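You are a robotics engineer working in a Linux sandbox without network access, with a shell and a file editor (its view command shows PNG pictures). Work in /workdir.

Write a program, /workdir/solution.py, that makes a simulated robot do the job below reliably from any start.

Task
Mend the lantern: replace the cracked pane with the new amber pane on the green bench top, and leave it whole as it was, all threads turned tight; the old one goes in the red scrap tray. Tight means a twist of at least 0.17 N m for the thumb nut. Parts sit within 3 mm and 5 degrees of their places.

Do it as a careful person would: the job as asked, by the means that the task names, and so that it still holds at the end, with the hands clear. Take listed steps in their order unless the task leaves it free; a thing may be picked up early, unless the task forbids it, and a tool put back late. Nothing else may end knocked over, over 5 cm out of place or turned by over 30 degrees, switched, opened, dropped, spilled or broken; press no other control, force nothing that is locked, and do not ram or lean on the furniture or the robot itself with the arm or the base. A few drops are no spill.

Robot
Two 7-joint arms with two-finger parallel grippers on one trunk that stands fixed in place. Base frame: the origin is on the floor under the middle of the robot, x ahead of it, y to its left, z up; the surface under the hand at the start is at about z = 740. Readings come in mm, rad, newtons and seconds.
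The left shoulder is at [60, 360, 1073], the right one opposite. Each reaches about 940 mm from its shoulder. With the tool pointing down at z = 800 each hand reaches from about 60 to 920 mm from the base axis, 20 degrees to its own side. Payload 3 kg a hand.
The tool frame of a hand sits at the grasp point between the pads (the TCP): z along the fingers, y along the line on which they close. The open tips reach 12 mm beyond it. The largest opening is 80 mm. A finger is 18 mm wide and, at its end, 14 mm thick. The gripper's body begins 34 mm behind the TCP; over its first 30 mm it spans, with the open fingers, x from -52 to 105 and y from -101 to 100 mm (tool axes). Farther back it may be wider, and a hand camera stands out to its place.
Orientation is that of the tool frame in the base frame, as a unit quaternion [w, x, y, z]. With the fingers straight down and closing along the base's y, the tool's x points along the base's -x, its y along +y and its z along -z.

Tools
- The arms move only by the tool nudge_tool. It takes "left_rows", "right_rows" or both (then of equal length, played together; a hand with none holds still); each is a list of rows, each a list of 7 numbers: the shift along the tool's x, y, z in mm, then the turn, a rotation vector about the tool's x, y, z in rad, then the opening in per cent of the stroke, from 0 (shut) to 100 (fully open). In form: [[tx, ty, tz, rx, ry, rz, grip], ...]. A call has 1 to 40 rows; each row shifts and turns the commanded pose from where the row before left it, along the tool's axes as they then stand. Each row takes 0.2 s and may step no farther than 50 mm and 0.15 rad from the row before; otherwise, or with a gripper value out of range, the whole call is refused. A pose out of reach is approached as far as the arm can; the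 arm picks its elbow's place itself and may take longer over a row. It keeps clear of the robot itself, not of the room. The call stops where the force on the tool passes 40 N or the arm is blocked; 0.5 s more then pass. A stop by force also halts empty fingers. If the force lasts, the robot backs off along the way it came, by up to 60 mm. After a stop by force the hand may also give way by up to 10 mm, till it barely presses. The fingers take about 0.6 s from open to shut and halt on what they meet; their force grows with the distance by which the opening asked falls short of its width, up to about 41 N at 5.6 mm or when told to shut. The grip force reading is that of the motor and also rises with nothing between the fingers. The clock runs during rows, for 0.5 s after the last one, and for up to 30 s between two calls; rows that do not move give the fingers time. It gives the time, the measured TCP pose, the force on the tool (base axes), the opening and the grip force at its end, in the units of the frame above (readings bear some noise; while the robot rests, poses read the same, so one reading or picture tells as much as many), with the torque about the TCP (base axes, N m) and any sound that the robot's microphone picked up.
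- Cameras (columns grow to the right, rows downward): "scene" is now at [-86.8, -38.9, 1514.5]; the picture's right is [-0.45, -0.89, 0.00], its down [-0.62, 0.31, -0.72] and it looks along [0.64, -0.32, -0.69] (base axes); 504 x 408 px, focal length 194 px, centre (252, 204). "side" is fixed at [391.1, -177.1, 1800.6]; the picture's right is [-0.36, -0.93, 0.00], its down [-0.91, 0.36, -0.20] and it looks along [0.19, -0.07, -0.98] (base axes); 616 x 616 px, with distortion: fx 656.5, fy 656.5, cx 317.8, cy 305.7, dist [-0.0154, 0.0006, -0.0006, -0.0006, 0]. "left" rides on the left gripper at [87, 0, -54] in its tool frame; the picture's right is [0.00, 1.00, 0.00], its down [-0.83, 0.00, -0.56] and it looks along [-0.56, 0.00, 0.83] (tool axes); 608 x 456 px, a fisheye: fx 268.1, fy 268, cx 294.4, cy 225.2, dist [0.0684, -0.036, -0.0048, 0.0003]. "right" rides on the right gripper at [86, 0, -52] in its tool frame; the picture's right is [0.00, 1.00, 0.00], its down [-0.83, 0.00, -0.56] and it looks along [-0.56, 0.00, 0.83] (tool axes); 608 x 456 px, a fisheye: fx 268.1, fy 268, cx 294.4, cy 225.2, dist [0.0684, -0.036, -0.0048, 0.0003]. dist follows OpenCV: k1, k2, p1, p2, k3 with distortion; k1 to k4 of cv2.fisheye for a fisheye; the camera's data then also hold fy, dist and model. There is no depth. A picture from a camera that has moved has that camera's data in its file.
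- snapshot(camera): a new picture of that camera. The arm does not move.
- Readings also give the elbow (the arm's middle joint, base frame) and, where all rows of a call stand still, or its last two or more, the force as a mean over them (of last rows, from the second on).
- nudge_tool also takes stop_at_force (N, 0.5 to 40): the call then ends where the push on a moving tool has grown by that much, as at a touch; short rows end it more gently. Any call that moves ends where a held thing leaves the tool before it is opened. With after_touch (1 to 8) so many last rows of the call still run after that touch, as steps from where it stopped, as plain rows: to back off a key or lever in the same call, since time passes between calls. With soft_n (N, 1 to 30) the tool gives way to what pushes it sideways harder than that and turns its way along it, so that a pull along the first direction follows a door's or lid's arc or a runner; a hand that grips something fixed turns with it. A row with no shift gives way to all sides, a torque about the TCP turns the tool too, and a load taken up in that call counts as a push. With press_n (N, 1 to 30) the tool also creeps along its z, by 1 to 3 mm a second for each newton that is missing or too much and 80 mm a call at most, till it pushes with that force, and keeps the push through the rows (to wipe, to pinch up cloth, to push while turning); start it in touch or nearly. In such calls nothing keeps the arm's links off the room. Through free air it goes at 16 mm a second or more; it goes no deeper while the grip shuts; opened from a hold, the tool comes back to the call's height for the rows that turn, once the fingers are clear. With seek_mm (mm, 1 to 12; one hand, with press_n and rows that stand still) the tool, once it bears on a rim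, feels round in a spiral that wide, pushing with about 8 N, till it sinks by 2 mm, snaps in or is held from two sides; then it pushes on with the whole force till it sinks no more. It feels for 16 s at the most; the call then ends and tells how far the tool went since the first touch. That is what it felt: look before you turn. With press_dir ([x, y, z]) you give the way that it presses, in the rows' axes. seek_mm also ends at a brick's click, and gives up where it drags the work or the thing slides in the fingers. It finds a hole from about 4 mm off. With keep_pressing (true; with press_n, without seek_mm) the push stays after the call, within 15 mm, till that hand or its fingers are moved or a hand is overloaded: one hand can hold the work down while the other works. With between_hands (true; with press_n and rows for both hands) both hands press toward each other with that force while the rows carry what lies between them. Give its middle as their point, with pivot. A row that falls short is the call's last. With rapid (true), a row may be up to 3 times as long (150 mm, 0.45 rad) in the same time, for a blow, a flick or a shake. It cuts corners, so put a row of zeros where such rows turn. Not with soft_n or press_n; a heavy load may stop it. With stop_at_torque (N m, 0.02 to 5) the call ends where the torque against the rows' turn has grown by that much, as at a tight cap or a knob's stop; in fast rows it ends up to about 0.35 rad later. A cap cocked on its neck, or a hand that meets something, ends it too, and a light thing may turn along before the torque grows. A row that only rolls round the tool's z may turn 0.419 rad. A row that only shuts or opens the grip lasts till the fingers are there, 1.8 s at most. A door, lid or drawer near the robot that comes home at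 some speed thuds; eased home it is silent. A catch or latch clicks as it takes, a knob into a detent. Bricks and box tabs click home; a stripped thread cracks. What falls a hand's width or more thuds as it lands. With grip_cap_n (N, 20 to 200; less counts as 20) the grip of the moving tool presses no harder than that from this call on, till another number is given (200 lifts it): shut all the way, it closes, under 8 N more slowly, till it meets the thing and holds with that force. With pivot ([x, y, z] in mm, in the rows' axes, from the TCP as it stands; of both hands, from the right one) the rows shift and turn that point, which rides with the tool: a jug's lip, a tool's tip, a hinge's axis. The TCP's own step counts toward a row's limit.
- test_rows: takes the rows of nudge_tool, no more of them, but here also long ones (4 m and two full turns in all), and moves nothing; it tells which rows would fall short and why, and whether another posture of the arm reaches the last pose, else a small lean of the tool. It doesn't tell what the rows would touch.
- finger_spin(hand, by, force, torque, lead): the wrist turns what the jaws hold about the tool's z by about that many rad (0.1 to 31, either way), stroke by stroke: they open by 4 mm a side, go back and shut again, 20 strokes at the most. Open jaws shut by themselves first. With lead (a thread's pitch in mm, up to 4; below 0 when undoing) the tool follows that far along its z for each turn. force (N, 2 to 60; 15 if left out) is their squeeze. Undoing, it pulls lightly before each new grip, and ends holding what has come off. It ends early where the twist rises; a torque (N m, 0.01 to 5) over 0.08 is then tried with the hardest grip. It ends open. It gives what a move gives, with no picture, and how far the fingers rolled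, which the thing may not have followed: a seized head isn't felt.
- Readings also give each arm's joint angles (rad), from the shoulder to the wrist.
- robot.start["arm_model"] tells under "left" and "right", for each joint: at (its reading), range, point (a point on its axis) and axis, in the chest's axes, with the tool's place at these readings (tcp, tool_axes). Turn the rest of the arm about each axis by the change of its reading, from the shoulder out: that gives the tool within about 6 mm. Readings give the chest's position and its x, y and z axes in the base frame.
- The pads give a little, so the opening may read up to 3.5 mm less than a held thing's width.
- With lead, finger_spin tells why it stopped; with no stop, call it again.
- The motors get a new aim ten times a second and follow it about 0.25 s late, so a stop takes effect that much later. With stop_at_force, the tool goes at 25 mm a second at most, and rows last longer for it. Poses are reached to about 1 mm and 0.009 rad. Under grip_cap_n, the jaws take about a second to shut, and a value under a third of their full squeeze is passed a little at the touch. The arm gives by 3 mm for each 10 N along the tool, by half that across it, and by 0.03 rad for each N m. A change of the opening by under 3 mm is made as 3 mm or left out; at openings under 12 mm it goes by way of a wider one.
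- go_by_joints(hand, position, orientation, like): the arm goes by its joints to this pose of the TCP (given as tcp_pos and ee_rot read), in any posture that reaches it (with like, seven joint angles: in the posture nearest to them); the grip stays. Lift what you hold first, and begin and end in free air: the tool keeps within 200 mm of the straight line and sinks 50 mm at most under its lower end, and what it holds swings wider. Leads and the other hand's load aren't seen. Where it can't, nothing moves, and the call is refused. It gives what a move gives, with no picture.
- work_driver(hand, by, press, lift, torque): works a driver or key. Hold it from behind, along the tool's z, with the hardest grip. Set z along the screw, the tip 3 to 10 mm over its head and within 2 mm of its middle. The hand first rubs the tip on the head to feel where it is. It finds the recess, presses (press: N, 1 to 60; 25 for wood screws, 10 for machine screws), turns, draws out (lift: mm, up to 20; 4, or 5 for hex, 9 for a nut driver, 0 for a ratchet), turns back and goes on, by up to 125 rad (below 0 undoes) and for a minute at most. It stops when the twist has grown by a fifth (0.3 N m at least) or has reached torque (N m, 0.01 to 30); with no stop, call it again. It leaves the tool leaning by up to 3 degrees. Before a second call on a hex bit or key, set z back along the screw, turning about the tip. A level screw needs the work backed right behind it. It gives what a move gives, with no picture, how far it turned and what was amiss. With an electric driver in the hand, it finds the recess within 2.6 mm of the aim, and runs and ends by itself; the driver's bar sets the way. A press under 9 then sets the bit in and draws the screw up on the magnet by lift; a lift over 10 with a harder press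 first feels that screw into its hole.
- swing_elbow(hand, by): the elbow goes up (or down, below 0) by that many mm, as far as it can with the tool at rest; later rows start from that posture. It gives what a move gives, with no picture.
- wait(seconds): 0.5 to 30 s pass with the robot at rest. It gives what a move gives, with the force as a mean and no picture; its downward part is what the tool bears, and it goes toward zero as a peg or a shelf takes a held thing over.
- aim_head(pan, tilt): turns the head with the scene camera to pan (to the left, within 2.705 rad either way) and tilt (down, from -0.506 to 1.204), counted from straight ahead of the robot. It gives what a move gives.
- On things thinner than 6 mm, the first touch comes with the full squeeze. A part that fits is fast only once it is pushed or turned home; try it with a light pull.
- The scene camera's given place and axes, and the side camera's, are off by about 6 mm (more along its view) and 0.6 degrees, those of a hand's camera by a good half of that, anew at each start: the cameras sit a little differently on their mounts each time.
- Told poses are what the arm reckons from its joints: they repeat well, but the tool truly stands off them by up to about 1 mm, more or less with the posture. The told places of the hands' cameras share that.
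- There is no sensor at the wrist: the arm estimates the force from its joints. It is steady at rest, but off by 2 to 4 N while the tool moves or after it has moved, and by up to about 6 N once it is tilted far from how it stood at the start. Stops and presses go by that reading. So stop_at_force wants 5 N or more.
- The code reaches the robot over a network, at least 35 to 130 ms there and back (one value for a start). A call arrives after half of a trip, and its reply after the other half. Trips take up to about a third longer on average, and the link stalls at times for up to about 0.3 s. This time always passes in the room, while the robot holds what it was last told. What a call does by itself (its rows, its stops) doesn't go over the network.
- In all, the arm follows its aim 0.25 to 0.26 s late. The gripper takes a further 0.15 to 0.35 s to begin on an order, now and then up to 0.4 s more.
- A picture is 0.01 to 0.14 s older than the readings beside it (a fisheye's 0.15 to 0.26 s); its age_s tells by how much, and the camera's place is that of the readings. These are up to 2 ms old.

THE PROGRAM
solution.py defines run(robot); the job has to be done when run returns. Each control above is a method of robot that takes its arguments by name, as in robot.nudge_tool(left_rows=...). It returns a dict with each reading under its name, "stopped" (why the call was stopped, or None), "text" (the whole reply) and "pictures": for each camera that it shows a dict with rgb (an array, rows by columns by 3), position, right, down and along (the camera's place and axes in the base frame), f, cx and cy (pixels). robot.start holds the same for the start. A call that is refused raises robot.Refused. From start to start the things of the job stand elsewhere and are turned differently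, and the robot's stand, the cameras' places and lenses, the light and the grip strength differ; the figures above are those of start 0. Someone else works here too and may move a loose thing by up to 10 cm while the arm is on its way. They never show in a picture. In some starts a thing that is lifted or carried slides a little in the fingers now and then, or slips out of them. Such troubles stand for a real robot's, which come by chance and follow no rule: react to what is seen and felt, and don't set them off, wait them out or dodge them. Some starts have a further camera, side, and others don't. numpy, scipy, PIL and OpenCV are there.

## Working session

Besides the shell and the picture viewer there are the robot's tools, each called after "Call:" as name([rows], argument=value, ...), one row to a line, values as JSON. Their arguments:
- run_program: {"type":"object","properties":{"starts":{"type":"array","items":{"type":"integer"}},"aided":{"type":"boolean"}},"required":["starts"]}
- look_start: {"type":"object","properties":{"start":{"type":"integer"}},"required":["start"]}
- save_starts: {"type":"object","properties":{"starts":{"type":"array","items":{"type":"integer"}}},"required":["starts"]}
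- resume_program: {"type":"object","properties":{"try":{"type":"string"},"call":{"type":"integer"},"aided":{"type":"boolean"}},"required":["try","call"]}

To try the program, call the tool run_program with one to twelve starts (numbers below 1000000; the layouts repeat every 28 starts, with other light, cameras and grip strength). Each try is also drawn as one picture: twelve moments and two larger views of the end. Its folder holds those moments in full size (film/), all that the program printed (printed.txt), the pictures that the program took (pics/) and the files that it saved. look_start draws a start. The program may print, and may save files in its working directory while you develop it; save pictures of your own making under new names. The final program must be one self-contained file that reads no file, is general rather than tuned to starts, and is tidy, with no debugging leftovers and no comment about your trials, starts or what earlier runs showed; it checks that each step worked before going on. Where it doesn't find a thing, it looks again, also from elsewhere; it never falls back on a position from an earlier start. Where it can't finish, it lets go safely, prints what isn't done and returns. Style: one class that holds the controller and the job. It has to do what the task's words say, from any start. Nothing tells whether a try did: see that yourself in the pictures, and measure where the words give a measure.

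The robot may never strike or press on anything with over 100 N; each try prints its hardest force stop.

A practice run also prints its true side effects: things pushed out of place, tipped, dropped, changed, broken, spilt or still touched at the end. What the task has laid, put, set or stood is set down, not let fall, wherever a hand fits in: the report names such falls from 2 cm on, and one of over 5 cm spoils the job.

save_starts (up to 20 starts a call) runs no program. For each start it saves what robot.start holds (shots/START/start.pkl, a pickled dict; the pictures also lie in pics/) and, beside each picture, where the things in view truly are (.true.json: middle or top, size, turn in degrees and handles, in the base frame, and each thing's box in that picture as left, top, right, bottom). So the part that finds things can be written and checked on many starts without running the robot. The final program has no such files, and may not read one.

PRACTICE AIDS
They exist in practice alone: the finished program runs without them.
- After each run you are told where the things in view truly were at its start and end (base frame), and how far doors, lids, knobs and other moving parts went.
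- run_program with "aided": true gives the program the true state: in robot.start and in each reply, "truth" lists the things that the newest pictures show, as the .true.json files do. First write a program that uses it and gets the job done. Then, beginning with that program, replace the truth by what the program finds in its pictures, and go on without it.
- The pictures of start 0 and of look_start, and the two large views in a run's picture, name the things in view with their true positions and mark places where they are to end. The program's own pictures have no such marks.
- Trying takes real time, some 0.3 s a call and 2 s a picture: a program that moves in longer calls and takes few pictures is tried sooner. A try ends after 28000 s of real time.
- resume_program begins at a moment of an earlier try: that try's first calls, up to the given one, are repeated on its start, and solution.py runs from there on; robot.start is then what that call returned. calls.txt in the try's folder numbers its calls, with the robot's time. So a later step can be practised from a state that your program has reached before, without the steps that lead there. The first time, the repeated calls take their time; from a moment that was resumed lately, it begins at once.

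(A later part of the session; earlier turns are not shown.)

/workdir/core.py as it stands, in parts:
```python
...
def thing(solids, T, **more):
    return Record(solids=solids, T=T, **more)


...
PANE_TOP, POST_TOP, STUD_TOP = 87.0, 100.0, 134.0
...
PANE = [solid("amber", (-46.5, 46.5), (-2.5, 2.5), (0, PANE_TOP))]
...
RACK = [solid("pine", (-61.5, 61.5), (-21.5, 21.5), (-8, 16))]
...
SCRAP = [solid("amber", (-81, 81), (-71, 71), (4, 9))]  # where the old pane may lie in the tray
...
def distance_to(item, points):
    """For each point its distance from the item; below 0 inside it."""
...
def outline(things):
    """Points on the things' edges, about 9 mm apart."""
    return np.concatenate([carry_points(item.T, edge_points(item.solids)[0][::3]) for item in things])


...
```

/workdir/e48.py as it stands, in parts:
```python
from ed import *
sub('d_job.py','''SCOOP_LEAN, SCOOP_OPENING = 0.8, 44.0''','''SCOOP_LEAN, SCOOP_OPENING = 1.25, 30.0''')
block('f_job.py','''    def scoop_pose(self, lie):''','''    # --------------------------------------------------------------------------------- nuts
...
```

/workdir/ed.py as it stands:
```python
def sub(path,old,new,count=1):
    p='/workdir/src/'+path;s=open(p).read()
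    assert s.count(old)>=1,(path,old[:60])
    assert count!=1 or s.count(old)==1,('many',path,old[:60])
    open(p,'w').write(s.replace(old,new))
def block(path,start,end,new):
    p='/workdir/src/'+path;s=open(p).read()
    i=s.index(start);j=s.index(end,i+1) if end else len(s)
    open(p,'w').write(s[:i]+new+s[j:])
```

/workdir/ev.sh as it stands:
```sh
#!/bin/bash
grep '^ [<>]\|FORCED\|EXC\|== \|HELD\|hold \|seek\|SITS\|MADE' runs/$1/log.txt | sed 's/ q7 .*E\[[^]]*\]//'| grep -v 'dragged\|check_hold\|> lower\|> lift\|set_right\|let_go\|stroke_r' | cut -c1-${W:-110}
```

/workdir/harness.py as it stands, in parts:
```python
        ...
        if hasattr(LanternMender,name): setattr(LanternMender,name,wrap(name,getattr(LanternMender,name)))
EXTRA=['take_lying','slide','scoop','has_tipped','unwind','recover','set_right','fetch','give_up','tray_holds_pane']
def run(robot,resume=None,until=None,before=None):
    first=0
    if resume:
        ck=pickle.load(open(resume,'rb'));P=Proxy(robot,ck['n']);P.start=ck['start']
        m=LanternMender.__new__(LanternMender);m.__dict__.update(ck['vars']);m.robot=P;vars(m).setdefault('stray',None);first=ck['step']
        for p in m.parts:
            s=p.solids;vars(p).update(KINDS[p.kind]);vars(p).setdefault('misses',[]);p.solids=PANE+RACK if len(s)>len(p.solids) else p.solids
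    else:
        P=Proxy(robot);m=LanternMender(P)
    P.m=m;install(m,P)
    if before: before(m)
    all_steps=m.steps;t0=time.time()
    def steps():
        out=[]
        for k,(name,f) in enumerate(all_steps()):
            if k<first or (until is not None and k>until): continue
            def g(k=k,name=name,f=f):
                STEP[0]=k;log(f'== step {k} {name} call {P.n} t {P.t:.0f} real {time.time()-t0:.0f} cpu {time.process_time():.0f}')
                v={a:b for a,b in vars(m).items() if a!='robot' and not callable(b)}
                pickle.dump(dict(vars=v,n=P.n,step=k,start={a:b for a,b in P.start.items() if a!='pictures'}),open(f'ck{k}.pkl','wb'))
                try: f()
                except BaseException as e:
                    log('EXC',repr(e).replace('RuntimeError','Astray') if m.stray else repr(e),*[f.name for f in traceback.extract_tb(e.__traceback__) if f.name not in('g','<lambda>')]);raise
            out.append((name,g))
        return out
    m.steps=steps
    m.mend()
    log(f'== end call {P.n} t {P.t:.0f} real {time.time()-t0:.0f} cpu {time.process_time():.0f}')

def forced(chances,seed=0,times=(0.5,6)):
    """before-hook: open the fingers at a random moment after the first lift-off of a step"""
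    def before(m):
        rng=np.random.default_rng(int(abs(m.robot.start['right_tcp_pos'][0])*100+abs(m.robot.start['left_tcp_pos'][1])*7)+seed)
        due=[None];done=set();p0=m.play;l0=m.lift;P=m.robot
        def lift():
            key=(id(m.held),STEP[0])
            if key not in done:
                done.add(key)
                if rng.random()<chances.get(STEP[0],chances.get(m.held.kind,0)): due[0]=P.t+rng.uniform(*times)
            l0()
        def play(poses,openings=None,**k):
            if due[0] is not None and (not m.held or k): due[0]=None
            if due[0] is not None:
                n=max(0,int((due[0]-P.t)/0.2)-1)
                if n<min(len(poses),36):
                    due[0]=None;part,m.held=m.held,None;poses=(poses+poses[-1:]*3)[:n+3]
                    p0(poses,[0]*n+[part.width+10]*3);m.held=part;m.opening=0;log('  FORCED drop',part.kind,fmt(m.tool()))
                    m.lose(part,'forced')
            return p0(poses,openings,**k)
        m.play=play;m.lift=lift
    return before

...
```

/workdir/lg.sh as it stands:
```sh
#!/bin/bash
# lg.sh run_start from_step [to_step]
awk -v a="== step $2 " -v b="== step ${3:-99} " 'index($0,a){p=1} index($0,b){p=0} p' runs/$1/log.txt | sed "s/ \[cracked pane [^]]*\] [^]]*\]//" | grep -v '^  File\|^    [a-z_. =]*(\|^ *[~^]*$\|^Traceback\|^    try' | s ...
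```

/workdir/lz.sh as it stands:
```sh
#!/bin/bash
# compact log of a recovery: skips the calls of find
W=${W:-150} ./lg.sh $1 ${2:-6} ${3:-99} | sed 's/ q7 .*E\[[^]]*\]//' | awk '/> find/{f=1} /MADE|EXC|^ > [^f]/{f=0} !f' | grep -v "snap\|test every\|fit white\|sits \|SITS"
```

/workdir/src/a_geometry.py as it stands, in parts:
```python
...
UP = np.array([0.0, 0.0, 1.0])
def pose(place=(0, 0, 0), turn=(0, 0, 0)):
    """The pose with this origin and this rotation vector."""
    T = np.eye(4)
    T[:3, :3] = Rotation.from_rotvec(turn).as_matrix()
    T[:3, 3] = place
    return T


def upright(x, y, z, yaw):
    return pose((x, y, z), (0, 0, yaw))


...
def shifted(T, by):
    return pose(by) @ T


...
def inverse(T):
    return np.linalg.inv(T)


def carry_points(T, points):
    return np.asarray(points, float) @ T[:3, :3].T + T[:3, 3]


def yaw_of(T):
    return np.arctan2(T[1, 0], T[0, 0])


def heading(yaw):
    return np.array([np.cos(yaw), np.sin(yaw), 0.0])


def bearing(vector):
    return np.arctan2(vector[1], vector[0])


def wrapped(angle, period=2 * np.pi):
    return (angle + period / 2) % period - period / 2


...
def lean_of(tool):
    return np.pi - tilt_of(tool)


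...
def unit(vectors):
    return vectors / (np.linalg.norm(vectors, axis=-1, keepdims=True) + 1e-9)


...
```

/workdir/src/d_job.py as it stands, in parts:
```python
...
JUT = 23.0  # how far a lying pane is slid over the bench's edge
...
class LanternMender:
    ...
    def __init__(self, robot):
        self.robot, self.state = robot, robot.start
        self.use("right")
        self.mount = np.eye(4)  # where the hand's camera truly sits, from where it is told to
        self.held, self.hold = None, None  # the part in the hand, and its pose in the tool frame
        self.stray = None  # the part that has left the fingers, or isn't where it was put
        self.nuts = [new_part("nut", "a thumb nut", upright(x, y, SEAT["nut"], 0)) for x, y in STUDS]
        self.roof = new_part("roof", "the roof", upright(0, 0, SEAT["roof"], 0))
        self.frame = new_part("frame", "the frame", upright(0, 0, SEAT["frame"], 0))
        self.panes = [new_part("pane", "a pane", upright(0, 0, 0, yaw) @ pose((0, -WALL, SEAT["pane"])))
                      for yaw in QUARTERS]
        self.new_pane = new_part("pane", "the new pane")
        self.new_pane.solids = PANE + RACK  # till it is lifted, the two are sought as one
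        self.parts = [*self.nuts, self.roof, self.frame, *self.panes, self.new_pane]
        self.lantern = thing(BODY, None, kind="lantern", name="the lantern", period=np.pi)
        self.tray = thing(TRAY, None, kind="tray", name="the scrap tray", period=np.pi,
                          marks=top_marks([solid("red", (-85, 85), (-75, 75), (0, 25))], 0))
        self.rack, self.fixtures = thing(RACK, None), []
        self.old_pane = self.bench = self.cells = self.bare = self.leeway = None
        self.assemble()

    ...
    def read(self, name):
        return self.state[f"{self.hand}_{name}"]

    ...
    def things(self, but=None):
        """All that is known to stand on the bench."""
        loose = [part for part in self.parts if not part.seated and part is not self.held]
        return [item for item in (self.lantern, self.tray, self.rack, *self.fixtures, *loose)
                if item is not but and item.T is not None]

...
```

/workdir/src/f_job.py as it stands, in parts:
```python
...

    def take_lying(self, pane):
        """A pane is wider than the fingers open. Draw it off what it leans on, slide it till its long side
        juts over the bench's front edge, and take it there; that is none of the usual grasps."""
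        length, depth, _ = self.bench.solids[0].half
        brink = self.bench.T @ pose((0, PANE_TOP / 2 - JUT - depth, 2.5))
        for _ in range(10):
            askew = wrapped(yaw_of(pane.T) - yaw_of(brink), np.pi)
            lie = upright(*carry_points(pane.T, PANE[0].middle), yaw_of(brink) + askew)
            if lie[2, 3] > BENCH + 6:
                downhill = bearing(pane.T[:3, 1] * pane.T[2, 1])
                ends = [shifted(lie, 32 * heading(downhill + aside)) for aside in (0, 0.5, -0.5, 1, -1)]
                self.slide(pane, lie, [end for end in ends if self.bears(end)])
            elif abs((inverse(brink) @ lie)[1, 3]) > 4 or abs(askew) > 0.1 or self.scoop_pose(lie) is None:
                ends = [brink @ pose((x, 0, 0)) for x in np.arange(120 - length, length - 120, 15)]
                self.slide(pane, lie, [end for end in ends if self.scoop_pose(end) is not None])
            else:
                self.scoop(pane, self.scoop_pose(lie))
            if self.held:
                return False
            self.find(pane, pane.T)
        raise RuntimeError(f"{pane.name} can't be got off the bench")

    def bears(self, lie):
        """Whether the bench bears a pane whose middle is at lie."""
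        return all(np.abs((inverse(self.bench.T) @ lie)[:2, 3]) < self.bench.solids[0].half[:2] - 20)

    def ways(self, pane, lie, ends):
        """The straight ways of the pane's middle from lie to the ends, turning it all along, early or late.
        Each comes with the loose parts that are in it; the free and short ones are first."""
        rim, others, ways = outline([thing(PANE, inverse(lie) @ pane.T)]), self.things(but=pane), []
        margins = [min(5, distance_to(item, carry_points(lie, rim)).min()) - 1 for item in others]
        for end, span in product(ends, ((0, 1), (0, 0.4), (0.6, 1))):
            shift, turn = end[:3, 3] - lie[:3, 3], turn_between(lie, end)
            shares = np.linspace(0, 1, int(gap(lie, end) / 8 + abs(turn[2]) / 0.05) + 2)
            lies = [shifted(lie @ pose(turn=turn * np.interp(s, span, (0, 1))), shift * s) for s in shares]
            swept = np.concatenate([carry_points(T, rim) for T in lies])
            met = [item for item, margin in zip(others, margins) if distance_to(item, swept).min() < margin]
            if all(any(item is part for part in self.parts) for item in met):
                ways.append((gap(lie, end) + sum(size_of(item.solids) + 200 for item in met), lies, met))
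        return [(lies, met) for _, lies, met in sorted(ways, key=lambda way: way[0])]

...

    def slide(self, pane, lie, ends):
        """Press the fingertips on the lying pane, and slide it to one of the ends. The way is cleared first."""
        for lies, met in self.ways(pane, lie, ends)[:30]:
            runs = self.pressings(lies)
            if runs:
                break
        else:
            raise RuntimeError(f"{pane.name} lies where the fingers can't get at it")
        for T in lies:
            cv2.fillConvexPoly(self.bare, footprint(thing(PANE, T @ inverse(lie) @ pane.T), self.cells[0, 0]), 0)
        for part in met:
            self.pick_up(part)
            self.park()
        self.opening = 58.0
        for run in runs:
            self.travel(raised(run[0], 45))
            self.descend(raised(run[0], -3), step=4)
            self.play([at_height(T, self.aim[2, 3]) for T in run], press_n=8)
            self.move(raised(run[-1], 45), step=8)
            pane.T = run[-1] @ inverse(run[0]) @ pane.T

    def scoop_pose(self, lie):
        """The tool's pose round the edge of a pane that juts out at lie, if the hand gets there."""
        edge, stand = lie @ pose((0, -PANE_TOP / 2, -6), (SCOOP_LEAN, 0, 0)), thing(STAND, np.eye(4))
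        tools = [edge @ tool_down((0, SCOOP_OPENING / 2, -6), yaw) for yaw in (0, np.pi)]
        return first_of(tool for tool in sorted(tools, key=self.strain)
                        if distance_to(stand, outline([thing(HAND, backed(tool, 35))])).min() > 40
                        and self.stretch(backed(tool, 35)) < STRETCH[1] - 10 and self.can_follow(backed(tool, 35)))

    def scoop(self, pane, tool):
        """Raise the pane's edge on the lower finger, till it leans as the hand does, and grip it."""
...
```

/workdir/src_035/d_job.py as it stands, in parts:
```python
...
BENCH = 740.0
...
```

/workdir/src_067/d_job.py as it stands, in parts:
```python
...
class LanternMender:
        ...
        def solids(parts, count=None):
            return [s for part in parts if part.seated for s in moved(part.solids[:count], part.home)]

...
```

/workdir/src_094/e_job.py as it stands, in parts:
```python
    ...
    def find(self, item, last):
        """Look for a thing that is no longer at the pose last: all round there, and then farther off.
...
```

```bash
cd /workdir && cat src/e_job.py
```

```text
    def best_of(self, options, margin=2.5):
        """The key of the option whose tool poses are all in reach, with most room and least strain."""
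        options = [(key, poses) for key, poses in options if all(map(self.reaches, poses))]
        rooms = self.rooms([T for _, poses in options for T in poses])
        ranked = []
        for key, poses in options:
            room = min([next(rooms) for _ in poses])
            if room > margin:
                ranked.append((max(map(self.strain, poses)) - min(room, 20) + 0.01 * len(ranked), key, poses))
        ranked.sort(key=lambda entry: entry[0])
        return next((key for _, key, poses in ranked[:12] if all(map(self.can_follow, poses))), None)

    def carry_pose(self, T, period, margin=2.5, lie=np.eye(4)):
        """The tool's pose that has the held part at T, or turned from there by some periods."""
        poses = [turned @ lie @ inverse(self.hold) for turned in turned_by(T, period)]
        return self.best_of([(tool, [tool, raised(tool, 60)]) for tool in poses], margin)

    # ------------------------------------------------------------------------------ looking

    def view_of(self, picture):
        hidden_by = [thing(PALM + fingers(self.read("gripper_width")), self.tool())]
        if self.held:
            hidden_by.append(thing(self.held.solids, self.tool() @ self.hold))
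        return make_view(picture, self.mount, hidden_by)

    def look(self):
        return self.view_of(self.robot.snapshot(camera=self.hand)["pictures"][self.hand])

    def tour(self, places):
        """The views from those of the places to which there is a way, one by one."""
        for route in filter(None, map(self.route, places)):
            self.follow(route)
            yield self.look()

    def guesses(self, item, views, around, radius):
        """Where these views may show the item upright, around a point at the height of its foot."""
        yaws = (0 if item.T is None else yaw_of(item.T)) + np.arange(-item.period / 2, item.period / 2, 0.1)
        places = search(views, item.marks, around, radius, yaws, self.things(but=item))
        return [T for score, T in places if score > 0.6 * places[0][0] > 0.12]

    def is_twin(self, item, T):
        """Whether what looks like the item at T is the other nut."""
        return any(gap(T, self.where(nut)) < 15 for nut in self.nuts if nut is not item and item.solids is NUT)

    def best_fit(self, item, views, guesses):
        """The best of the fits that begin at these poses, leaving out those onto a twin of the item."""
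        fits = [fit(thing(item.solids, T), views, self.things(but=item)) for T in guesses]
        return max((found for found in fits if found.count > 15 and not self.is_twin(item, found.T)),
                   key=lambda found: found.share * found.count, default=Record(share=0.0, count=0))

    def pick_out(self, item, views, around, radius):
        """Give the item the pose in which these views show it. False if they don't."""
        found = self.best_fit(item, views, self.guesses(item, views, around, radius))
        if found.share > 0.35:
            item.T = found.T
        return found.share > 0.35

    def lookouts(self, place, height):
        """Poses at this height, or higher if need be, from which the camera sees a place from each side."""
        aside = (170, -170) if self.held and self.held.kind in BROAD else (0, 100, -100)
        for roll in (0, 1.4, -1.5, -2.9):
            above = tool_down((*place[:2], BENCH + height), self.yaw_for(place, roll))
            poses = [above @ pose((back, across, -up)) for up in (0, 60, 120) for back in (30, 120) for across in aside]
            yield from self.usable(poses, width=self.opening)[:1]

    def find(self, item, last):
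        """Look for a thing that is no longer at the pose last: all round there, and then farther off.
        Half a turn doesn't show, so it is taken to have turned the shorter way."""
        for offset in (0, *(250 * heading(yaw) for yaw in QUARTERS)):
            around = at_height(last, BENCH)[:3, 3] + offset
            views = list(self.tour(self.lookouts(around, 300)))
            if views and (self.track_down(item, views, around) if item.kind in KINDS
                          else self.pick_out(item, views, around, 330)):
                if item.T is not None:
                    item.T = min(turned_by(item.T, np.pi), key=lambda T: np.linalg.norm(turn_between(T, last)))
                return
        raise RuntimeError(f"{item.name} can't be found")

    def track_down(self, part, views, around):
        """Have a close look at what may be a stray part in these views. True once its pose is known."""
        part.solids, part.T, part.fallen = KINDS[part.kind]["solids"], None, False
        found = fit(self.lantern, views, self.things(but=self.lantern), reaches=(12, 8, 5, 3, 2, 2))
        if found.share > 0.4:  # the part may have knocked it aside
            self.lantern.T = found.T
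        for place in sightings(views, part.solids, [self.bench, *self.things()], around):
            close = list(self.tour(self.lookouts(place, place[2] - BENCH + 80 + size_of(part.solids) / 2)))
            if len(close) > 1 and self.make_out(part, close, place):
                return True
        return False

    def sits_in_place(self, part, views, least=0.0):
        """Whether these views show the lantern's body where it is due, and the part in its place on it.
        Of a broad part, half of the edges have to agree, and the share least of them."""
        seated, body = thing(part.solids, self.lantern.T @ part.home), thing(BODY, self.lantern.T)
        rest = thing(BODY + seated_solids(other for other in self.parts if other is not part), self.lantern.T)
        others = [rest, *self.things(but=self.lantern)]
        if fit(body, views, [seated, *others], SNUG, (3, 2, 2)).share < 0.35:
            return False
        if part.kind in BROAD:
            return fit(seated, views, others, SNUG, (3, 2, 2)).share > max(0.5, least)
        return pane_shows(views, seated.T, [self.bench, *others])

    def make_out(self, part, views, place):
        """Give a part that may have come to rest in any way the pose in which these views show it."""
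        others, (points, weights) = self.things(), probes(part.solids)
        guesses = tumbled_poses(views, part.solids, [self.bench, *others], place)
        starts = [T for guess in guesses for T in (guess, guess @ part.mimic)]
        fits = [fit(thing(part.solids, T), views, others, LOOSE) for T in starts]
        probed = np.array([carry_points(found.T, points) for found in fits])
        votes = tally(views, part.solids, [self.bench, *others], probed)
        likely = [(vote + found.share + hole_evidence(views, thing(part.solids, found.T), part.holes, others), found)
                  for vote, found in zip(votes @ weights, fits)
                  if vote > 0.3 and found.share > max(0.25, 1.2 - vote) and not self.is_twin(part, found.T)]
        best = max(likely, key=lambda entry: entry[0], default=(0, None))[1]
        part.seated = part.kind != "nut" and self.sits_in_place(part, views, 0.8 * best.share if best else 0)
        if best and not part.seated:
            part.T = max(best.T, best.T @ part.flip, key=lambda T: T[2, 2])
            part.fallen = part.kind == "pane" or not self.parked(part)
            if self.parked(part):
                part.T = at_height(levelled(part.T), BENCH)
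        self.assemble()
        return part.seated or part.T is not None

    def locate(self, item, view=None):
        """Fix a thing's pose from where the hand is. True if it was still about where it had been."""
        last, views = item.T, [view or self.look()]
        found = fit(item, views, self.things(but=item))
        if found.share < 0.55:
            elsewhere = self.best_fit(item, views, self.guesses(item, views, last[:3, 3], 120))
            found = max(found, elsewhere, key=lambda other: other.share)
        stayed = gap(found.T, last) < 6 and abs(turn_between(found.T, last)[2]) < 0.1
        if found.share < (0.33 if stayed else 0.4) or found.count < 25:
            self.find(item, last)
            return False
        item.T = found.T
        return stayed

    def fit_held(self, view, T, play, reaches):
        """Fit the held part, beginning at T; play is along and about the tool's axes."""
        bare = Record(**{**vars(view), "hidden_by": view.hidden_by[:1]})
        play = np.multiply(play, (1, 1, 1, *[self.held.kind in BROAD] * 3))
        return fit(thing(self.held.solids, T), [bare], self.things(), play, reaches, self.tool())

    def check_hold(self, view):
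        """See how the part sits in the fingers: as it was grasped, unless it has clearly slid or turned."""
        if self.held.kind == "pane":  # it is seen edge-on, which tells too little
            return
        found = self.fit_held(view, self.tool() @ self.hold, (1.5, 0.3, 0.5, 0.008, 0.01, 0.02), (5, 3, 2, 2))
        if found.share < 0.7:
            turns = [(0, 0, 0)]
            if self.held.kind in BROAD:
                turns += [(0, 0, 0.1), (0, 0, -0.1), (0, 0.15, 0), (0, -0.15, 0)]
            starts = [raised(self.tool() @ pose(turn=turn) @ self.hold, -by) for turn in turns for by in (0, 4, 8, 12)]
            slid = max((self.fit_held(view, T, (2, 0.3, 2, 0.03, 0.05, 0.02), (8, 5, 3, 2, 2)) for T in starts),
                       key=lambda other: other.share)
            found = slid if slid.share > found.share + 0.15 else found
        if found.share > 0.35:
            view.hidden_by[1].T, self.hold = found.T, inverse(self.tool()) @ found.T

    def has_tipped(self):
        """Whether the held part has turned in the fingers since it was last seen there."""
        found = self.fit_held(self.look(), self.tool() @ self.hold, (0.5, 0.3, 0.5, 0.02, 0.02, 0.01), (5, 3, 2, 2))
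        return found.share < 0.35 or abs(tilt_of(found.T) - tilt_of(self.tool() @ self.hold)) > 0.04

    def tray_holds_pane(self):
        """Whether a good part of a pane shows on the floor of the tray."""
        floor = carry_points(self.tray.T, level_grid(9 * UP, 18, CELL))
        if any((plan_view(view, "amber", floor, [self.tray]) > 0).sum() * CELL ** 2 > 0.4 * 93 * PANE_TOP
               for view in self.tour(self.lookouts(self.tray.T[:3, 3], 200))):
            self.fixtures.append(thing(SCRAP, self.tray.T))
            return True
        return False

    # ------------------------------------------------------------------------- taking stock

    def spot_lantern(self, lookout):
        """Seek the lantern with both hands' cameras, and take the nearer arm for the job.
        lookout is where the hands go for it, as (x, y to their own side, roll), if anywhere."""
        seen, self.mount = [], np.eye(4)
        for hand in ("left", "right"):
            self.use(hand)
            if lookout:
                place = np.array([lookout[0], -self.side * lookout[1], BENCH + 410])
                self.move(at_height(self.aim, place[2]))
                self.move(tool_down(place, self.yaw_for(place, lookout[2])), rest=4)
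            around = np.array([self.aim[0, 3] + 100, self.aim[1, 3], BENCH])
            seen += search([self.look()], self.lantern.marks, around, 400, HALF_ROUND, step=4, count=1)
        score, T = max(seen, key=lambda entry: entry[0])
        if score < 0.4:
            return False
        self.lantern.T = T
        idle, busy = ("right", "left") if T[1, 3] > 0 else ("left", "right")
        for hand in (idle, busy):
            self.use(hand)
            self.opening = 80.0
            self.move(at_height(self.aim, BENCH + 400))
            if hand == idle:
                self.move(tool_down((300, -430 * self.side, BENCH + 410), np.pi))
        return True

    def survey_bench(self):
        """Look over the bench from high up and fix the lantern roughly. Gives the views, if that works."""
        middle, views = self.lantern.T[:3, 3], []
        for roll, shift in ((0, (90, -200)), (0, (90, 200)), (0, (30, 0)), (-2.9, (0, 0))):
            self.move(tool_down(middle + 370 * UP, self.yaw_for(middle, roll)) @ pose((*shift, 0)), rest=4)
            views.append(self.look())
        # The last two views are from opposite sides, so a camera that sits askew errs in opposite ways.
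        A, B = (search([view], self.lantern.marks, middle, 150, HALF_ROUND, count=1)[0][1] for view in views[2:])
        between = upright(*(A[:3, 3] + B[:3, 3]) / 2, yaw_of(A))
        found = fit(thing(self.lantern.solids, between), views[2:], reaches=(8, 5, 3, 3), mount_play=MOUNT_PLAY)
        if found.share < 0.5:
            return None
        self.lantern.T, self.mount = found.T, found.mount
        self.map_bench(remounted(views, self.mount))
        return views

    def map_bench(self, views):
        """Note where the views show bare bench, the wall that rises from its back edge, and the leaflet."""
        self.cells = level_grid(self.lantern.T[:3, 3], 150, CELL)
        seen = np.max([plan_view(view, "bench", self.cells) for view in views], 0) > 0.5
        self.bare = cv2.morphologyEx(seen.astype(np.uint8), cv2.MORPH_CLOSE, np.ones((3, 3)))
        inner = self.cells[cv2.erode(self.bare, np.ones((7, 7))) > 0]
        middle, sides, angle = cv2.minAreaRect(inner[:, :2].astype(np.float32))
        back = heading(np.radians(angle) + np.pi / 2 * (sides[0] > sides[1]))
        back *= np.sign(back[:2] @ middle)
        depth, length = np.sort(sides) / 2 + 3 * CELL
        self.bench = thing([solid("bench", (-length, length), (-depth, depth), (-30, 0))],
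                           upright(*middle, BENCH, bearing(back) - np.pi / 2))
        self.fixtures = [thing(ROOM_WALL, self.bench.T @ pose((0, depth, 0)))]
        around, facing = self.lantern.T[:3, 3], yaw_of(self.bench.T)
        for radius, play, step in ((400, 1.0, 4), (20, 0.08, 2)):
            yaws = facing + play * np.linspace(-1, 1, 11 + int(30 * play))
            (score, T), = search(views[:4], leaflet_marks(), around, radius, yaws, [self.lantern], step, 1)
            around, facing = T[:3, 3], yaw_of(T)
        if score > 0.4:
            self.fixtures += [thing(BOARD, T @ board) for board in BOARDS]

    def side_lookouts(self):
        """For each pane a pose, if there is one, from which the camera sees it from outside."""
        middle, places = self.lantern.T[:3, 3], []
        for pane in self.panes:
            outward = bearing(self.where(pane)[:3, 3] - middle)
            poses = [tool_down(middle + 170 * UP + far * heading(outward + aside), outward + turn) @ pose((-87, 0, 0))
                     for far in (217, 185, 155) for aside in (0, 0.4, -0.4) for turn in (0, 0.45, -0.45, 0.9, -0.9)]
            places += self.usable(poses, width=self.opening)[:1]
        return places

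    def calibrate(self):
        """Look at the lantern from all round, which also tells how the camera sits on the hand.
        Gives the views, if they all agree."""
        middle = self.lantern.T[:3, 3]
        above = [tool_down(middle + height * UP, self.yaw_for(middle, roll))
                 for height, roll in ((280, -3.0), (200, -2.9), (200, -1.5), (200, 1.3))]
        places = self.usable(above, width=self.opening) + self.side_lookouts()
        views = list(self.tour(sorted(places, key=lambda T: self.attitude(T)[1])))
        if len(views) < 4:
            return None
        found = fit(self.lantern, views, reaches=(12, 8, 8, 5, 3, 2, 2), mount_play=MOUNT_PLAY)
        self.lantern.T, self.mount = found.T, found.mount
        views = remounted(views, self.mount)
        shares = [fit(self.lantern, [view], play=(0.1, 0.1, 0, 0, 0, 0), reaches=(2,)).share for view in views]
        return views if min(shares) > 0.35 else None

    def spot_crack(self, views):
        """Take as the old pane the one that shows pale lines, or else the only one that can't be seen."""
        shares = np.array([max(crack_share(view, self.where(pane), [self.lantern]) for view in views)
                           for pane in self.panes])
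        second, most = np.sort(shares)[-2:]
        if most > 0.08 and most > 2 * second:
            self.old_pane = self.panes[shares.argmax()]
        elif most < 0.06 and (shares < 0).sum() == 1:
            self.old_pane = self.panes[shares.argmin()]
        else:
            return False
        self.old_pane.name, self.new_pane.home = "the cracked pane", self.old_pane.home
        return True

    def pick_out_around(self, item, views, height):
        """Find a thing on the bench near the lantern; if these views don't show it, in new ones."""
        around = self.lantern.T[:3, 3] + height * UP
        if self.pick_out(item, views, around, 450):
            return
        for yaw in np.arange(0, 2 * np.pi, np.pi / 3):
            views = list(self.tour(self.lookouts(around + 200 * heading(yaw), 360)))
            if views and self.pick_out(item, views, around + 200 * heading(yaw), 300):
                return
        raise RuntimeError(f"{item.name} can't be found")

    def take_stock(self):
        for lookout in (None, (450, 150, 0), (550, 350, 0), (450, 150, -2.9)):
            high = self.spot_lantern(lookout) and self.survey_bench()
            close = high and self.calibrate()
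            if close and self.spot_crack(close):
                break
        else:
            raise RuntimeError("the lantern and its cracked pane can't be made out")
        high = remounted(high, self.mount)
        self.map_bench(high + close)
        self.pick_out_around(self.tray, high, 0)
        self.pick_out_around(self.new_pane, high, 8)
        self.rack.T, self.lantern.period = self.new_pane.T, np.pi / 2  # no thing is ever turned round far
        self.plan_parking()
```

Call:
resume_program(try="093_start320", call=185, aided=true)

```text
start 320: the program ran to its end; ended at 697 s after 157 calls; force stops 0; side effects: none; picture: runs/104_start320/film.png
truly, at the start (base frame, mm): white lantern middle [594.0, 235.0, 807.0], turned -45.0 degrees; amber pane middle [557.0, 272.0, 795.0], turned 45.0 degrees; amber pane middle [630.0, 198.0, 795.0], turned 45.0 degrees; amber pane middle [866.0, 81.0, 791.0], turned -45.0 degrees; lantern frame middle [594.0, 235.0, 847.0], turned -45.0 degrees; lantern roof middle [594.0, 235.0, 878.0], turned -45.0 degrees; thumb nut middle [520.0, 235.0, 871.0], turned -45.0 degrees; thumb nut middle [667.0, 235.0, 871.0], turned -45.0 degrees; cracked pane middle [557.0, 198.0, 795.0], turned -45.0 degrees; red scrap tray top [733.0, 30.0, 744.0], turned -41.0 degrees; red scrap tray middle [733.0, 30.0, 752.0], turned -41.0 degrees; leaflet middle [679.0, 485.0, 885.0], turned -59.0 degrees
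truly, at the end (base frame, mm): white lantern middle [590.0, 241.0, 807.0], turned -48.0 degrees; amber pane middle [628.0, 275.0, 795.0], turned -48.0 degrees; amber pane middle [555.0, 278.0, 795.0], turned 42.0 degrees; amber pane middle [625.0, 202.0, 795.0], turned 42.0 degrees; amber pane middle [551.0, 206.0, 795.0], turned -48.0 degrees; lantern frame middle [458.0, 498.0, 747.0], turned 45.0 degrees; lantern roof middle [409.0, 307.0, 764.0], turned -45.0 degrees; thumb nut middle [538.0, 370.0, 751.0], turned 50.0 degrees; thumb nut middle [506.0, 130.0, 751.0], turned 147.0 degrees; cracked pane middle [709.0, 0.0, 746.0], turned -29.0 degrees; red scrap tray top [709.0, -1.0, 744.0], turned -44.0 degrees; red scrap tray middle [709.0, -1.0, 752.0], turned -44.0 degrees; leaflet middle [679.0, 485.0, 885.0], turned -59.0 degrees
The lantern is mended.
```

```bash
cd /workdir && W=170 ./ev.sh 104_start320 | head -60
```

```text
== step 6 put in the new pane call 185 t 421 real 0 cpu 1
 > fetch the new pane
 > take_lying the new pane
 > slide the new pane  
 > find the new pane 
    SITS pane 4v 0.27 n73
    MADE pane 4 [579.8, 82.8, 741.6] yaw-140 tilt90 seated0 best n/a TRUE [([580.0, 83.0, 742.0], 40.0, 90), ([698.0, 15.0, 746.0], -35.0, 90)]
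 > slide the new pane  
 > find the new pane 
    SITS pane 4v 0.13 n31
    MADE pane 4 [561.0, 59.7, 741.6] yaw-177 tilt90 seated0 best n/a TRUE [([561.0, 60.0, 742.0], 3.0, 90), ([708.0, 1.0, 746.0], -29.0, 90)]
 > slide the new pane  
 > find the new pane 
    SITS pane 4v 0.11 n29
    MADE pane 4 [552.5, 54.2, 741.0] yaw137 tilt90 seated0 best n/a TRUE [([553.0, 55.0, 742.0], -44.0, 90), ([709.0, 0.0, 746.0], -29.0, 90)]
 > scoop the new pane 
 < take_lying False
 > regrasp
    HELD off [-0.51  0.22 -4.4 ] tilt 1 0
    hold [ 0. -0. 79.] [0.0, 0.0, 0.0]
 > seat
    hold [-0.25  0.   78.9 ] [0.0, 0.0, -0.0]
 < lower True
    SITS pane 1v 0.44 n17
== end call 342 t 697 real 245 cpu 35
```

```bash
cd /workdir && W=200 ./lz.sh 104_start320 | head -70; grep "fit tray" runs/093_start320/log.txt | cut -c1-170
```

```text
== step 6 put in the new pane call 185 t 421 real 0 cpu 1
 > fetch the new pane
 > take_lying the new pane
 > slide the new pane  
  #186 [430] 37  p[604.6, 74.7, 812.3] F[1.6, 0.0, 0.9] Mz-0.37 w58.1
  #187 [433] 12 SF p[605.1, 74.0, 777.4] F[0.4, 0.4, 2.5] Mz-0.22 w58.1 row 11: force
  #188 [434] 4 SF p[605.0, 74.1, 777.0] F[-2.2, -0.8, 2.0] Mz-0.24 w57.8 row 3: force
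  #189 [436] 5 {'press_n': 8} p[573.7, 77.4, 776.7] F[3.2, -3.2, 6.3] Mz-0.25 w58.4
  #190 [438] 5  p[571.8, 78.2, 812.3] F[0.4, 0.1, 0.4] Mz-0.27 w58.1
    MADE pane 4 [579.8, 82.8, 741.6] -140 tilt90 seated0 best n/a TRUE [([580.0, 83.0, 742.0], 40.0, 90), ([698.0, 15.0, 746.0], -35.0, 90)]
 > slide the new pane  
  #237 [499] 38  p[579.7, 82.7, 802.8] F[0.8, 0.9, 1.2] Mz-0.23 w58.1
  #238 [501] 13 SF p[580.3, 82.5, 776.7] F[-0.2, 0.1, 2.1] Mz-0.42 w58.1 row 9: force
  #239 [503] 6 SF p[580.3, 83.4, 759.4] F[-0.9, -1.3, 3.2] Mz-0.3 w58.1 row 6: force
  #240 [505] 2 SF p[579.4, 82.3, 757.3] F[-0.9, 0.2, 1.2] Mz-0.26 w58.1 row 2: force
  #241 [506] 2 SF p[579.6, 82.3, 757.4] F[0.5, 0.0, 1.3] Mz-0.29 w58.1 row 2: force
  #242 [513] 31 {'press_n': 8} p[555.8, 58.7, 757.3] F[-0.4, 0.2, 9.7] Mz-0.24 w58.1
  #243 [514] 6  p[555.6, 59.2, 802.6] F[-0.8, 0.3, 3.6] Mz-0.23 w58.1
  #244 [520] 26  p[555.7, 59.1, 802.5] F[-0.5, 0.0, 2.1] Mz-0.3 w58.1
  #245 [524] 13 SF p[556.6, 58.4, 757.3] F[1.1, -1.5, 2.8] Mz-0.19 w58.1 row 13: force
  #246 [525] 1 SF p[556.6, 59.5, 757.5] F[1.6, -0.5, 2.5] Mz-0.17 w58.1 row 1: force
  #247 [527] 6 {'press_n': 8} p[552.6, 54.8, 757.5] F[0.4, 0.3, 7.8] Mz-0.09 w58.1
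  #248 [529] 6  p[551.0, 54.9, 801.3] F[0.6, 0.0, 2.3] Mz-0.41 w58.1
    MADE pane 4 [561.0, 59.7, 741.6] -177 tilt90 seated0 best n/a TRUE [([561.0, 60.0, 742.0], 3.0, 90), ([708.0, 1.0, 746.0], -29.0, 90)]
 > slide the new pane  
  #295 [587] 25  p[560.9, 60.0, 800.8] F[0.2, -1.3, 0.2] Mz-0.12 w58.1
  #296 [590] 12 SF p[561.7, 60.1, 757.2] F[-0.1, 0.7, 2.0] Mz-0.3 w58.1 row 12: force
  #297 [592] 2 SF p[561.2, 60.0, 757.2] F[0.0, 1.0, 1.7] Mz-0.29 w58.1 row 2: force
  #298 [596] 19 {'press_n': 8} p[553.6, 54.4, 757.5] F[0.9, -1.3, 8.1] Mz-0.15 w58.1
  #299 [598] 6  p[553.2, 55.3, 802.2] F[-1.2, -1.5, 1.7] Mz-0.29 w58.1
    MADE pane 4 [552.5, 54.2, 741.0] 137 tilt90 seated0 best n/a TRUE [([553.0, 55.0, 742.0], -44.0, 90), ([709.0, 0.0, 746.0], -29.0, 90)]
 > scoop the new pane 
  #318 [650] 33  p[506.7, 6.6, 868.5] F[-3.1, -0.9, 1.8] Mz-0.17 w30.0
  #319 [652] 9  p[506.7, 6.0, 758.1] F[-2.2, -0.7, 0.8] Mz-0.25 w30.0
  #320 [654] 8 SF p[529.9, 30.4, 746.9] F[-5.1, -2.1, 0.2] Mz-0.38 w30.0
  #321 [657] 8  p[530.2, 30.7, 768.1] F[-2.7, -2.1, -2.2] Mz-0.16 w30.0
  #322 [659] 1  p[530.2, 30.7, 767.9] F[-2.8, -2.1, -1.9] Mz-0.18 w4.3
 < take_lying False
 > lift
  #323 [661] 10  p[529.7, 30.2, 839.6] F[-2.9, -0.4, -1.4] Mz-0.26 w4.3
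 > regrasp
  #324 [668] 21  p[745.4, 194.6, 848.9] F[0.2, -0.9, 1.5] Mz-0.38 w4.3
    HELD off [-0.51  0.22 -4.4 ] tilt 1 0
 > check_hold 
    hold [ 0. -0. 79.] [0.0, 0.0, 0.0]
  #326 [670] 5 SF p[745.0, 194.5, 826.8] F[0.6, -1.1, 1.7] Mz-0.2 w4.3
  #327 [672] 7 SF p[745.8, 194.7, 823.1] F[-0.5, -1.4, 1.4] Mz-0.24 w4.3 row 6: force
  #328 [673] 5 SF p[745.4, 194.7, 823.1] F[-1.4, -0.5, 2.2] Mz-0.24 w4.3 row 4: force
  #329 [675] 1  p[745.4, 194.7, 823.1] F[-1.5, -0.5, 2.1] Mz-0.23 w12.2
  #330 [676] 3  p[745.5, 194.7, 818.8] F[-1.2, -1.0, 3.0] Mz-0.12 w12.2
  #331 [678] 4  p[745.5, 194.7, 818.9] F[-1.3, -1.1, 3.0] Mz-0.12 w4.6
    pane_shift -0.25 true [ 0.57  0.32 43.  ]
 > lift
  #333 [679] 5  p[745.1, 194.7, 855.6] F[-0.9, -2.6, 0.9] Mz-0.22 w4.6
 > seat
  #334 [683] 13  p[551.5, 205.6, 971.4] F[0.6, -0.7, 1.3] Mz-0.3 w4.6
 > check_hold 
    hold [-0.25  0.   78.9 ] [0.0, 0.0, -0.0]
  #336 [684] 3  p[550.0, 205.3, 948.1] F[-1.9, 0.6, 1.3] Mz-0.26 w4.6
 > lower  
  #337 [688] 18 SF p[550.3, 205.5, 911.9] F[2.0, 1.0, 0.1] Mz-0.15 w4.6
  #338 [692] 16 SF p[550.9, 205.4, 835.3] F[0.7, 1.4, 0.8] Mz-0.19 w4.6
  #339 [694] 4 SF p[551.6, 205.2, 830.8] F[-0.7, -0.1, 2.8] Mz-0.26 w4.6 row 4: force
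 < lower True
 > let_go
  #340 [695] 2  p[550.7, 205.3, 830.8] F[-2.1, 0.4, 1.2] Mz-0.3 w21.4
  #341 [697] 6  p[550.4, 205.1, 865.7] F[-3.3, -1.8, 1.8] Mz-0.18 w21.4
== end call 342 t 697 real 245 cpu 35
    fit tray 4v share 0.78 n1248 (732.3,28.8,740.0 yaw-41.2 tilt0.0) moved[ 3.87 -1.25  0.  ] err[-0.65 -1.2   0.5 ] -0.2 tilt0
    fit tray 4v share 0.25 n252 (577.8,246.7,740.0 yaw-44.3 tilt0.0) moved[6.86 6.65 0.  ] err[-155.16  216.7     0.5 ] -3.3 tilt0
    fit tray 4v share 0.13 n104 (608.2,208.8,740.0 yaw-49.4 tilt0.0) moved[4.74 1.22 0.  ] err[-124.78  178.78    0.5 ] -8.4 tilt0
    fit tray 1v share 0.59 n198 (732.2,29.8,740.0 yaw-40.8 tilt0.0) moved[-0.15  0.97  0.  ] err[-0.8  -0.23  0.5 ] 0.2 tilt0
```

View /workdir/runs/104_start320/film.png

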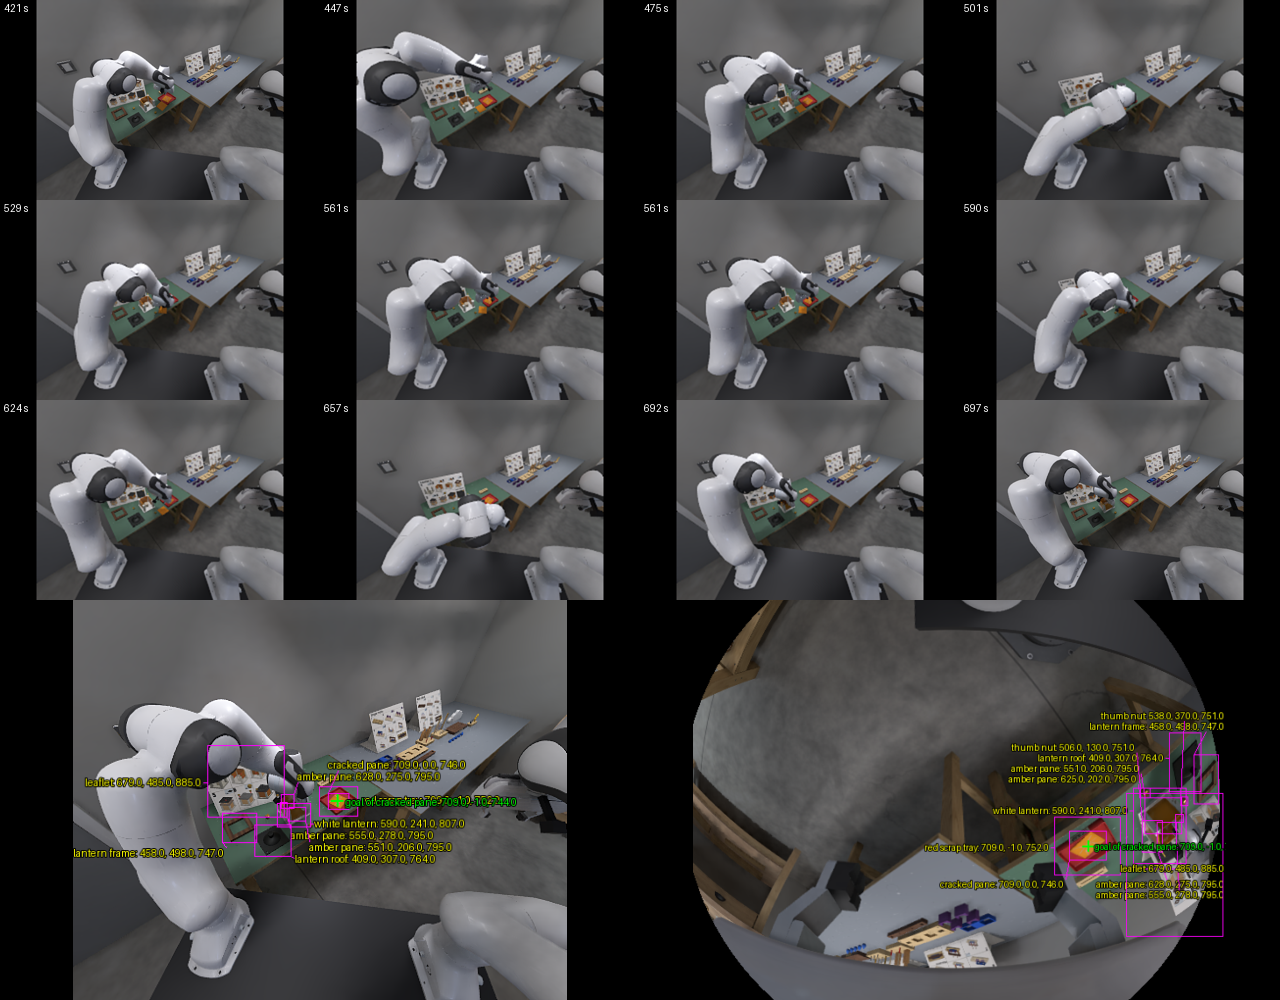

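```bash
cd /workdir && grep "MADE\|EXC\|== " runs/093_start320/log.txt | tail -6 | cut -c1-220; grep "snap" runs/104_start320/log.txt | head -3 | cut -c1-250; grep -n "SCRAP\|STAND" src/*.py | cut -c1-200; grep -n "def outline" -A14 src/*.py | cut -c1-160; cat runs/093_start320/printed.txt | tail -3
```

```text
== step 6 put in the new pane call 149 t 348 real 371 cpu 29
EXC Astray('the new pane slipped out of the fingers') put_on fetch pick_up regrasp lift move play lose
    MADE pane 4 [604.4, 73.9, 753.5] yaw-126 tilt73 seated0 best n/a TRUE [([604.0, 75.0, 755.0], 54.0, 73), ([731.0, 27.0, 746.0], -26.0, 90)]
== step 6 put in the new pane call 185 t 421 real 438 cpu 41
EXC RuntimeError("the new pane lies where the fingers can't get round it") put_on fetch pick_up take awkward_grasp awkward_grasp
== end call 187 t 436 real 444 cpu 41
  #192 snap [amber pane [580.0, 83.0, 742.0] yaw40.0 tilt90] [cracked pane [698.0, 15.0, 746.0] yaw-35.0 tilt90]
  #194 snap [amber pane [580.0, 83.0, 742.0] yaw40.0 tilt90] [cracked pane [698.0, 15.0, 746.0] yaw-35.0 tilt90]
  #196 snap [amber pane [580.0, 83.0, 742.0] yaw40.0 tilt90] [cracked pane [698.0, 15.0, 746.0] yaw-35.0 tilt90]
src/b_models.py:74:SCRAP = [solid("amber", (-81, 81), (-71, 71), (4, 9))]  # where the old pane may lie in the tray
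src/b_models.py:76:STAND = [solid("black", (-300, 165), (-520, 520), (0, BENCH))]  # the robot's own, in the base frame
src/e_job.py:171:            self.fixtures.append(thing(SCRAP, self.tray.T))
src/f_job.py:373:        edge, stand = lie @ pose((0, -PANE_TOP / 2, -6), (SCOOP_LEAN, 0, 0)), thing(STAND, np.eye(4))
src/c_vision.py:386:def outline(things):
src/c_vision.py-387-    """Points on the things' edges, about 9 mm apart."""
src/c_vision.py-388-    return np.concatenate([carry_points(item.T, edge_points(item.solids)[0][::3]) for item in things])
src/c_vision.py-389-
src/c_vision.py-390-
src/c_vision.py-391-def probes(solids):
src/c_vision.py-392-    """Points just inside the solids' edges, where their colour is due, and just outside, where it is not.
src/c_vision.py-393-    Their weights add up to 1 and to -0.5."""
src/c_vision.py-394-    item, groups = thing(solids, np.eye(4)), []
src/c_vision.py-395-    for by in (-INSET, 2 + size_of(solids) / 40):
src/c_vision.py-396-        points = outline([thing([Record(**{**vars(s), "half": s.half + by}) for s in solids], item.T)])
src/c_vision.py-397-        groups.append(points[distance_to(item, points) / by > 0.9])
src/c_vision.py-398-    inner, outer = groups
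src/c_vision.py-399-    return np.concatenate(groups), np.r_[np.full(len(inner), 1 / len(inner)), np.full(len(outer), -0.5 / len(outer))]
src/c_vision.py-400-
Stopped: the new pane lies where the fingers can't get round it. Not done: put in the new pane, put on the frame, put on the roof, screw on the first nut, screw on the second nut, draw back.
```

```bash
cd /workdir && cp -r src src_104 && cat > e49.py <<'EOF'
from ed import *
block('f_job.py','    def take_lying(self, pane):','    def bears(self, lie):','''    def take_lying(self, pane):
        """A pane is wider than the fingers open. Draw it off what it leans on, slide it till its long side
        juts over the bench's front edge, and take it there; that is none of the usual grasps."""
        length, depth, _ = self.bench.solids[0].half
        brink = self.bench.T @ pose((0, PANE_TOP / 2 - JUT - depth, 2.5))
        for _ in range(10):
            touched = [item for item in self.things(but=pane)
                       if hasattr(item, "kind") and distance_to(pane, outline([item])).min() < 5]
            askew = wrapped(yaw_of(pane.T) - yaw_of(brink), np.pi)
            lie = upright(*carry_points(pane.T, PANE[0].middle), yaw_of(brink) + askew)
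            if lie[2, 3] > BENCH + 6:
                self.draw_off(pane, lie)
            elif abs((inverse(brink) @ lie)[1, 3]) > 4 or abs(askew) > 0.1 or self.scoop_pose(lie) is None:
                ends = [brink @ pose((x, 0, 0)) for x in np.arange(120 - length, length - 120, 15)]
                self.slide(pane, lie, [end for end in ends if self.scoop_pose(end) is not None], 58.0)
            else:
                self.scoop(pane, self.scoop_pose(lie))
            if self.held:
                return False
            for item in (pane, *touched):
                self.find(item, item.T)
        raise RuntimeError(f"{pane.name} can't be got off the bench")

    def draw_off(self, pane, lie):
        """Draw a leaning pane downhill by its low side, so that what it leans on bears little and stays."""
        normal = pane.T[:3, 1]
        downhill = unit(normal * normal[2] - UP)
        low = shifted(lie, 25 * downhill)
        ends = [shifted(low, 32 * heading(bearing(downhill) + aside)) for aside in (0, 0.5, -0.5, 1, -1)]
        self.slide(pane, low, [end for end in ends if self.bears(end @ inverse(low) @ lie)], 0.0)

''')
sub('f_job.py','''    def slide(self, pane, lie, ends):
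        """Press the fingertips on the lying pane, and slide it to one of the ends. The way is cleared first."""''','''    def slide(self, pane, lie, ends, opening):
        """Press the fingertips on the pane at lie, and slide it to one of the ends. The way is cleared first."""''')
sub('f_job.py','self.opening = 58.0\n        for run','self.opening = opening\n        for run')
sub('f_job.py',"The straight ways of the pane's middle from lie to the ends, turning it all along, early or late.","The straight ways of the pane from lie to the ends, turning it all along, early or late.")
sub('e_job.py','self.fixtures.append(thing(SCRAP, self.tray.T))','self.scrapped = True')
sub('d_job.py','''        return [item for item in (self.lantern, self.tray, self.rack, *self.fixtures, *loose)''','''        scrap = [thing(SCRAP, self.tray.T)] if self.scrapped else []
        return [item for item in (self.lantern, self.tray, self.rack, *self.fixtures, *scrap, *loose)''')
sub('d_job.py','self.rack, self.fixtures = thing(RACK, None), []','self.rack, self.fixtures, self.scrapped = thing(RACK, None), [], False')
EOF
cat ed.py; python e49.py && ./build.sh && python unused.py; grep -n "class Record" -A4 src/*.py; grep -n "Record" src/a_geometry.py | head -3
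python - <<'EOF'
import re
s=open('/workdir/harness.py').read()
s=s.replace("vars(m).setdefault('stray',None);","vars(m).setdefault('stray',None);vars(m).setdefault('scrapped',False);")
s=s.replace("def forced(chances,seed=0,times=(0.5,6)):","def forced(chances,seed=0,times=(0.5,6),regrasp=False):")
s=s.replace("            if key not in done:\n","            if key not in done and (not regrasp or lean_of(m.hold)<.1):\n")
s=s.replace("EXTRA=['take_lying',","EXTRA=['take_lying','draw_off',")
open('/workdir/harness.py','w').write(s)
EOF
cat > solution.py <<'EOF'
import sys;sys.path.insert(0,"/workdir")
import harness
from harness import *
def run(robot):
    harness.run(robot,until=6,before=forced({6:1},times=(0.3,0.9),regrasp=True))
EOF
grep "FORCED\|EXC" -B3 runs/093_start320/log.txt | sed 's/ q7 .*E\[[^]]*\]//' | cut -c1-160 | head
```

```text
def sub(path,old,new,count=1):
    p='/workdir/src/'+path;s=open(p).read()
    assert s.count(old)>=1,(path,old[:60])
    assert count!=1 or s.count(old)==1,('many',path,old[:60])
    open(p,'w').write(s.replace(old,new))
def block(path,start,end,new):
    p='/workdir/src/'+path;s=open(p).read()
    i=s.index(start);j=s.index(end,i+1) if end else len(s)
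    open(p,'w').write(s[:i]+new+s[j:])
['__init__']
9:from types import SimpleNamespace as Record
    pane_shift 1.25 true [ 1.52 -0.21 42.99]
 > lift
  #168 [379] 5  p[601.4, 83.1, 855.2] F[0.1, 0.1, 2.1] Mz-0.47 w0.0 row 5: the held thing left the tool
EXC Astray('the new pane slipped out of the fingers') put_on fetch pick_up regrasp lift move play lose
--
== step 6 put in the new pane call 185 t 421 real 438 cpu 41
 > fetch the new pane
 > take the new pane
EXC RuntimeError("the new pane lies where the fingers can't get round it") put_on fetch pick_up take awkward_grasp awkward_grasp
```

```bash
cd /workdir && sed -i 's/times=(0.3,0.9)/times=(0.5,1.15)/' solution.py && cat solution.py && awk 'length>120' core.py
```

```text
import sys;sys.path.insert(0,"/workdir")
import harness
from harness import *
def run(robot):
    harness.run(robot,until=6,before=forced({6:1},times=(0.5,1.15),regrasp=True))
```

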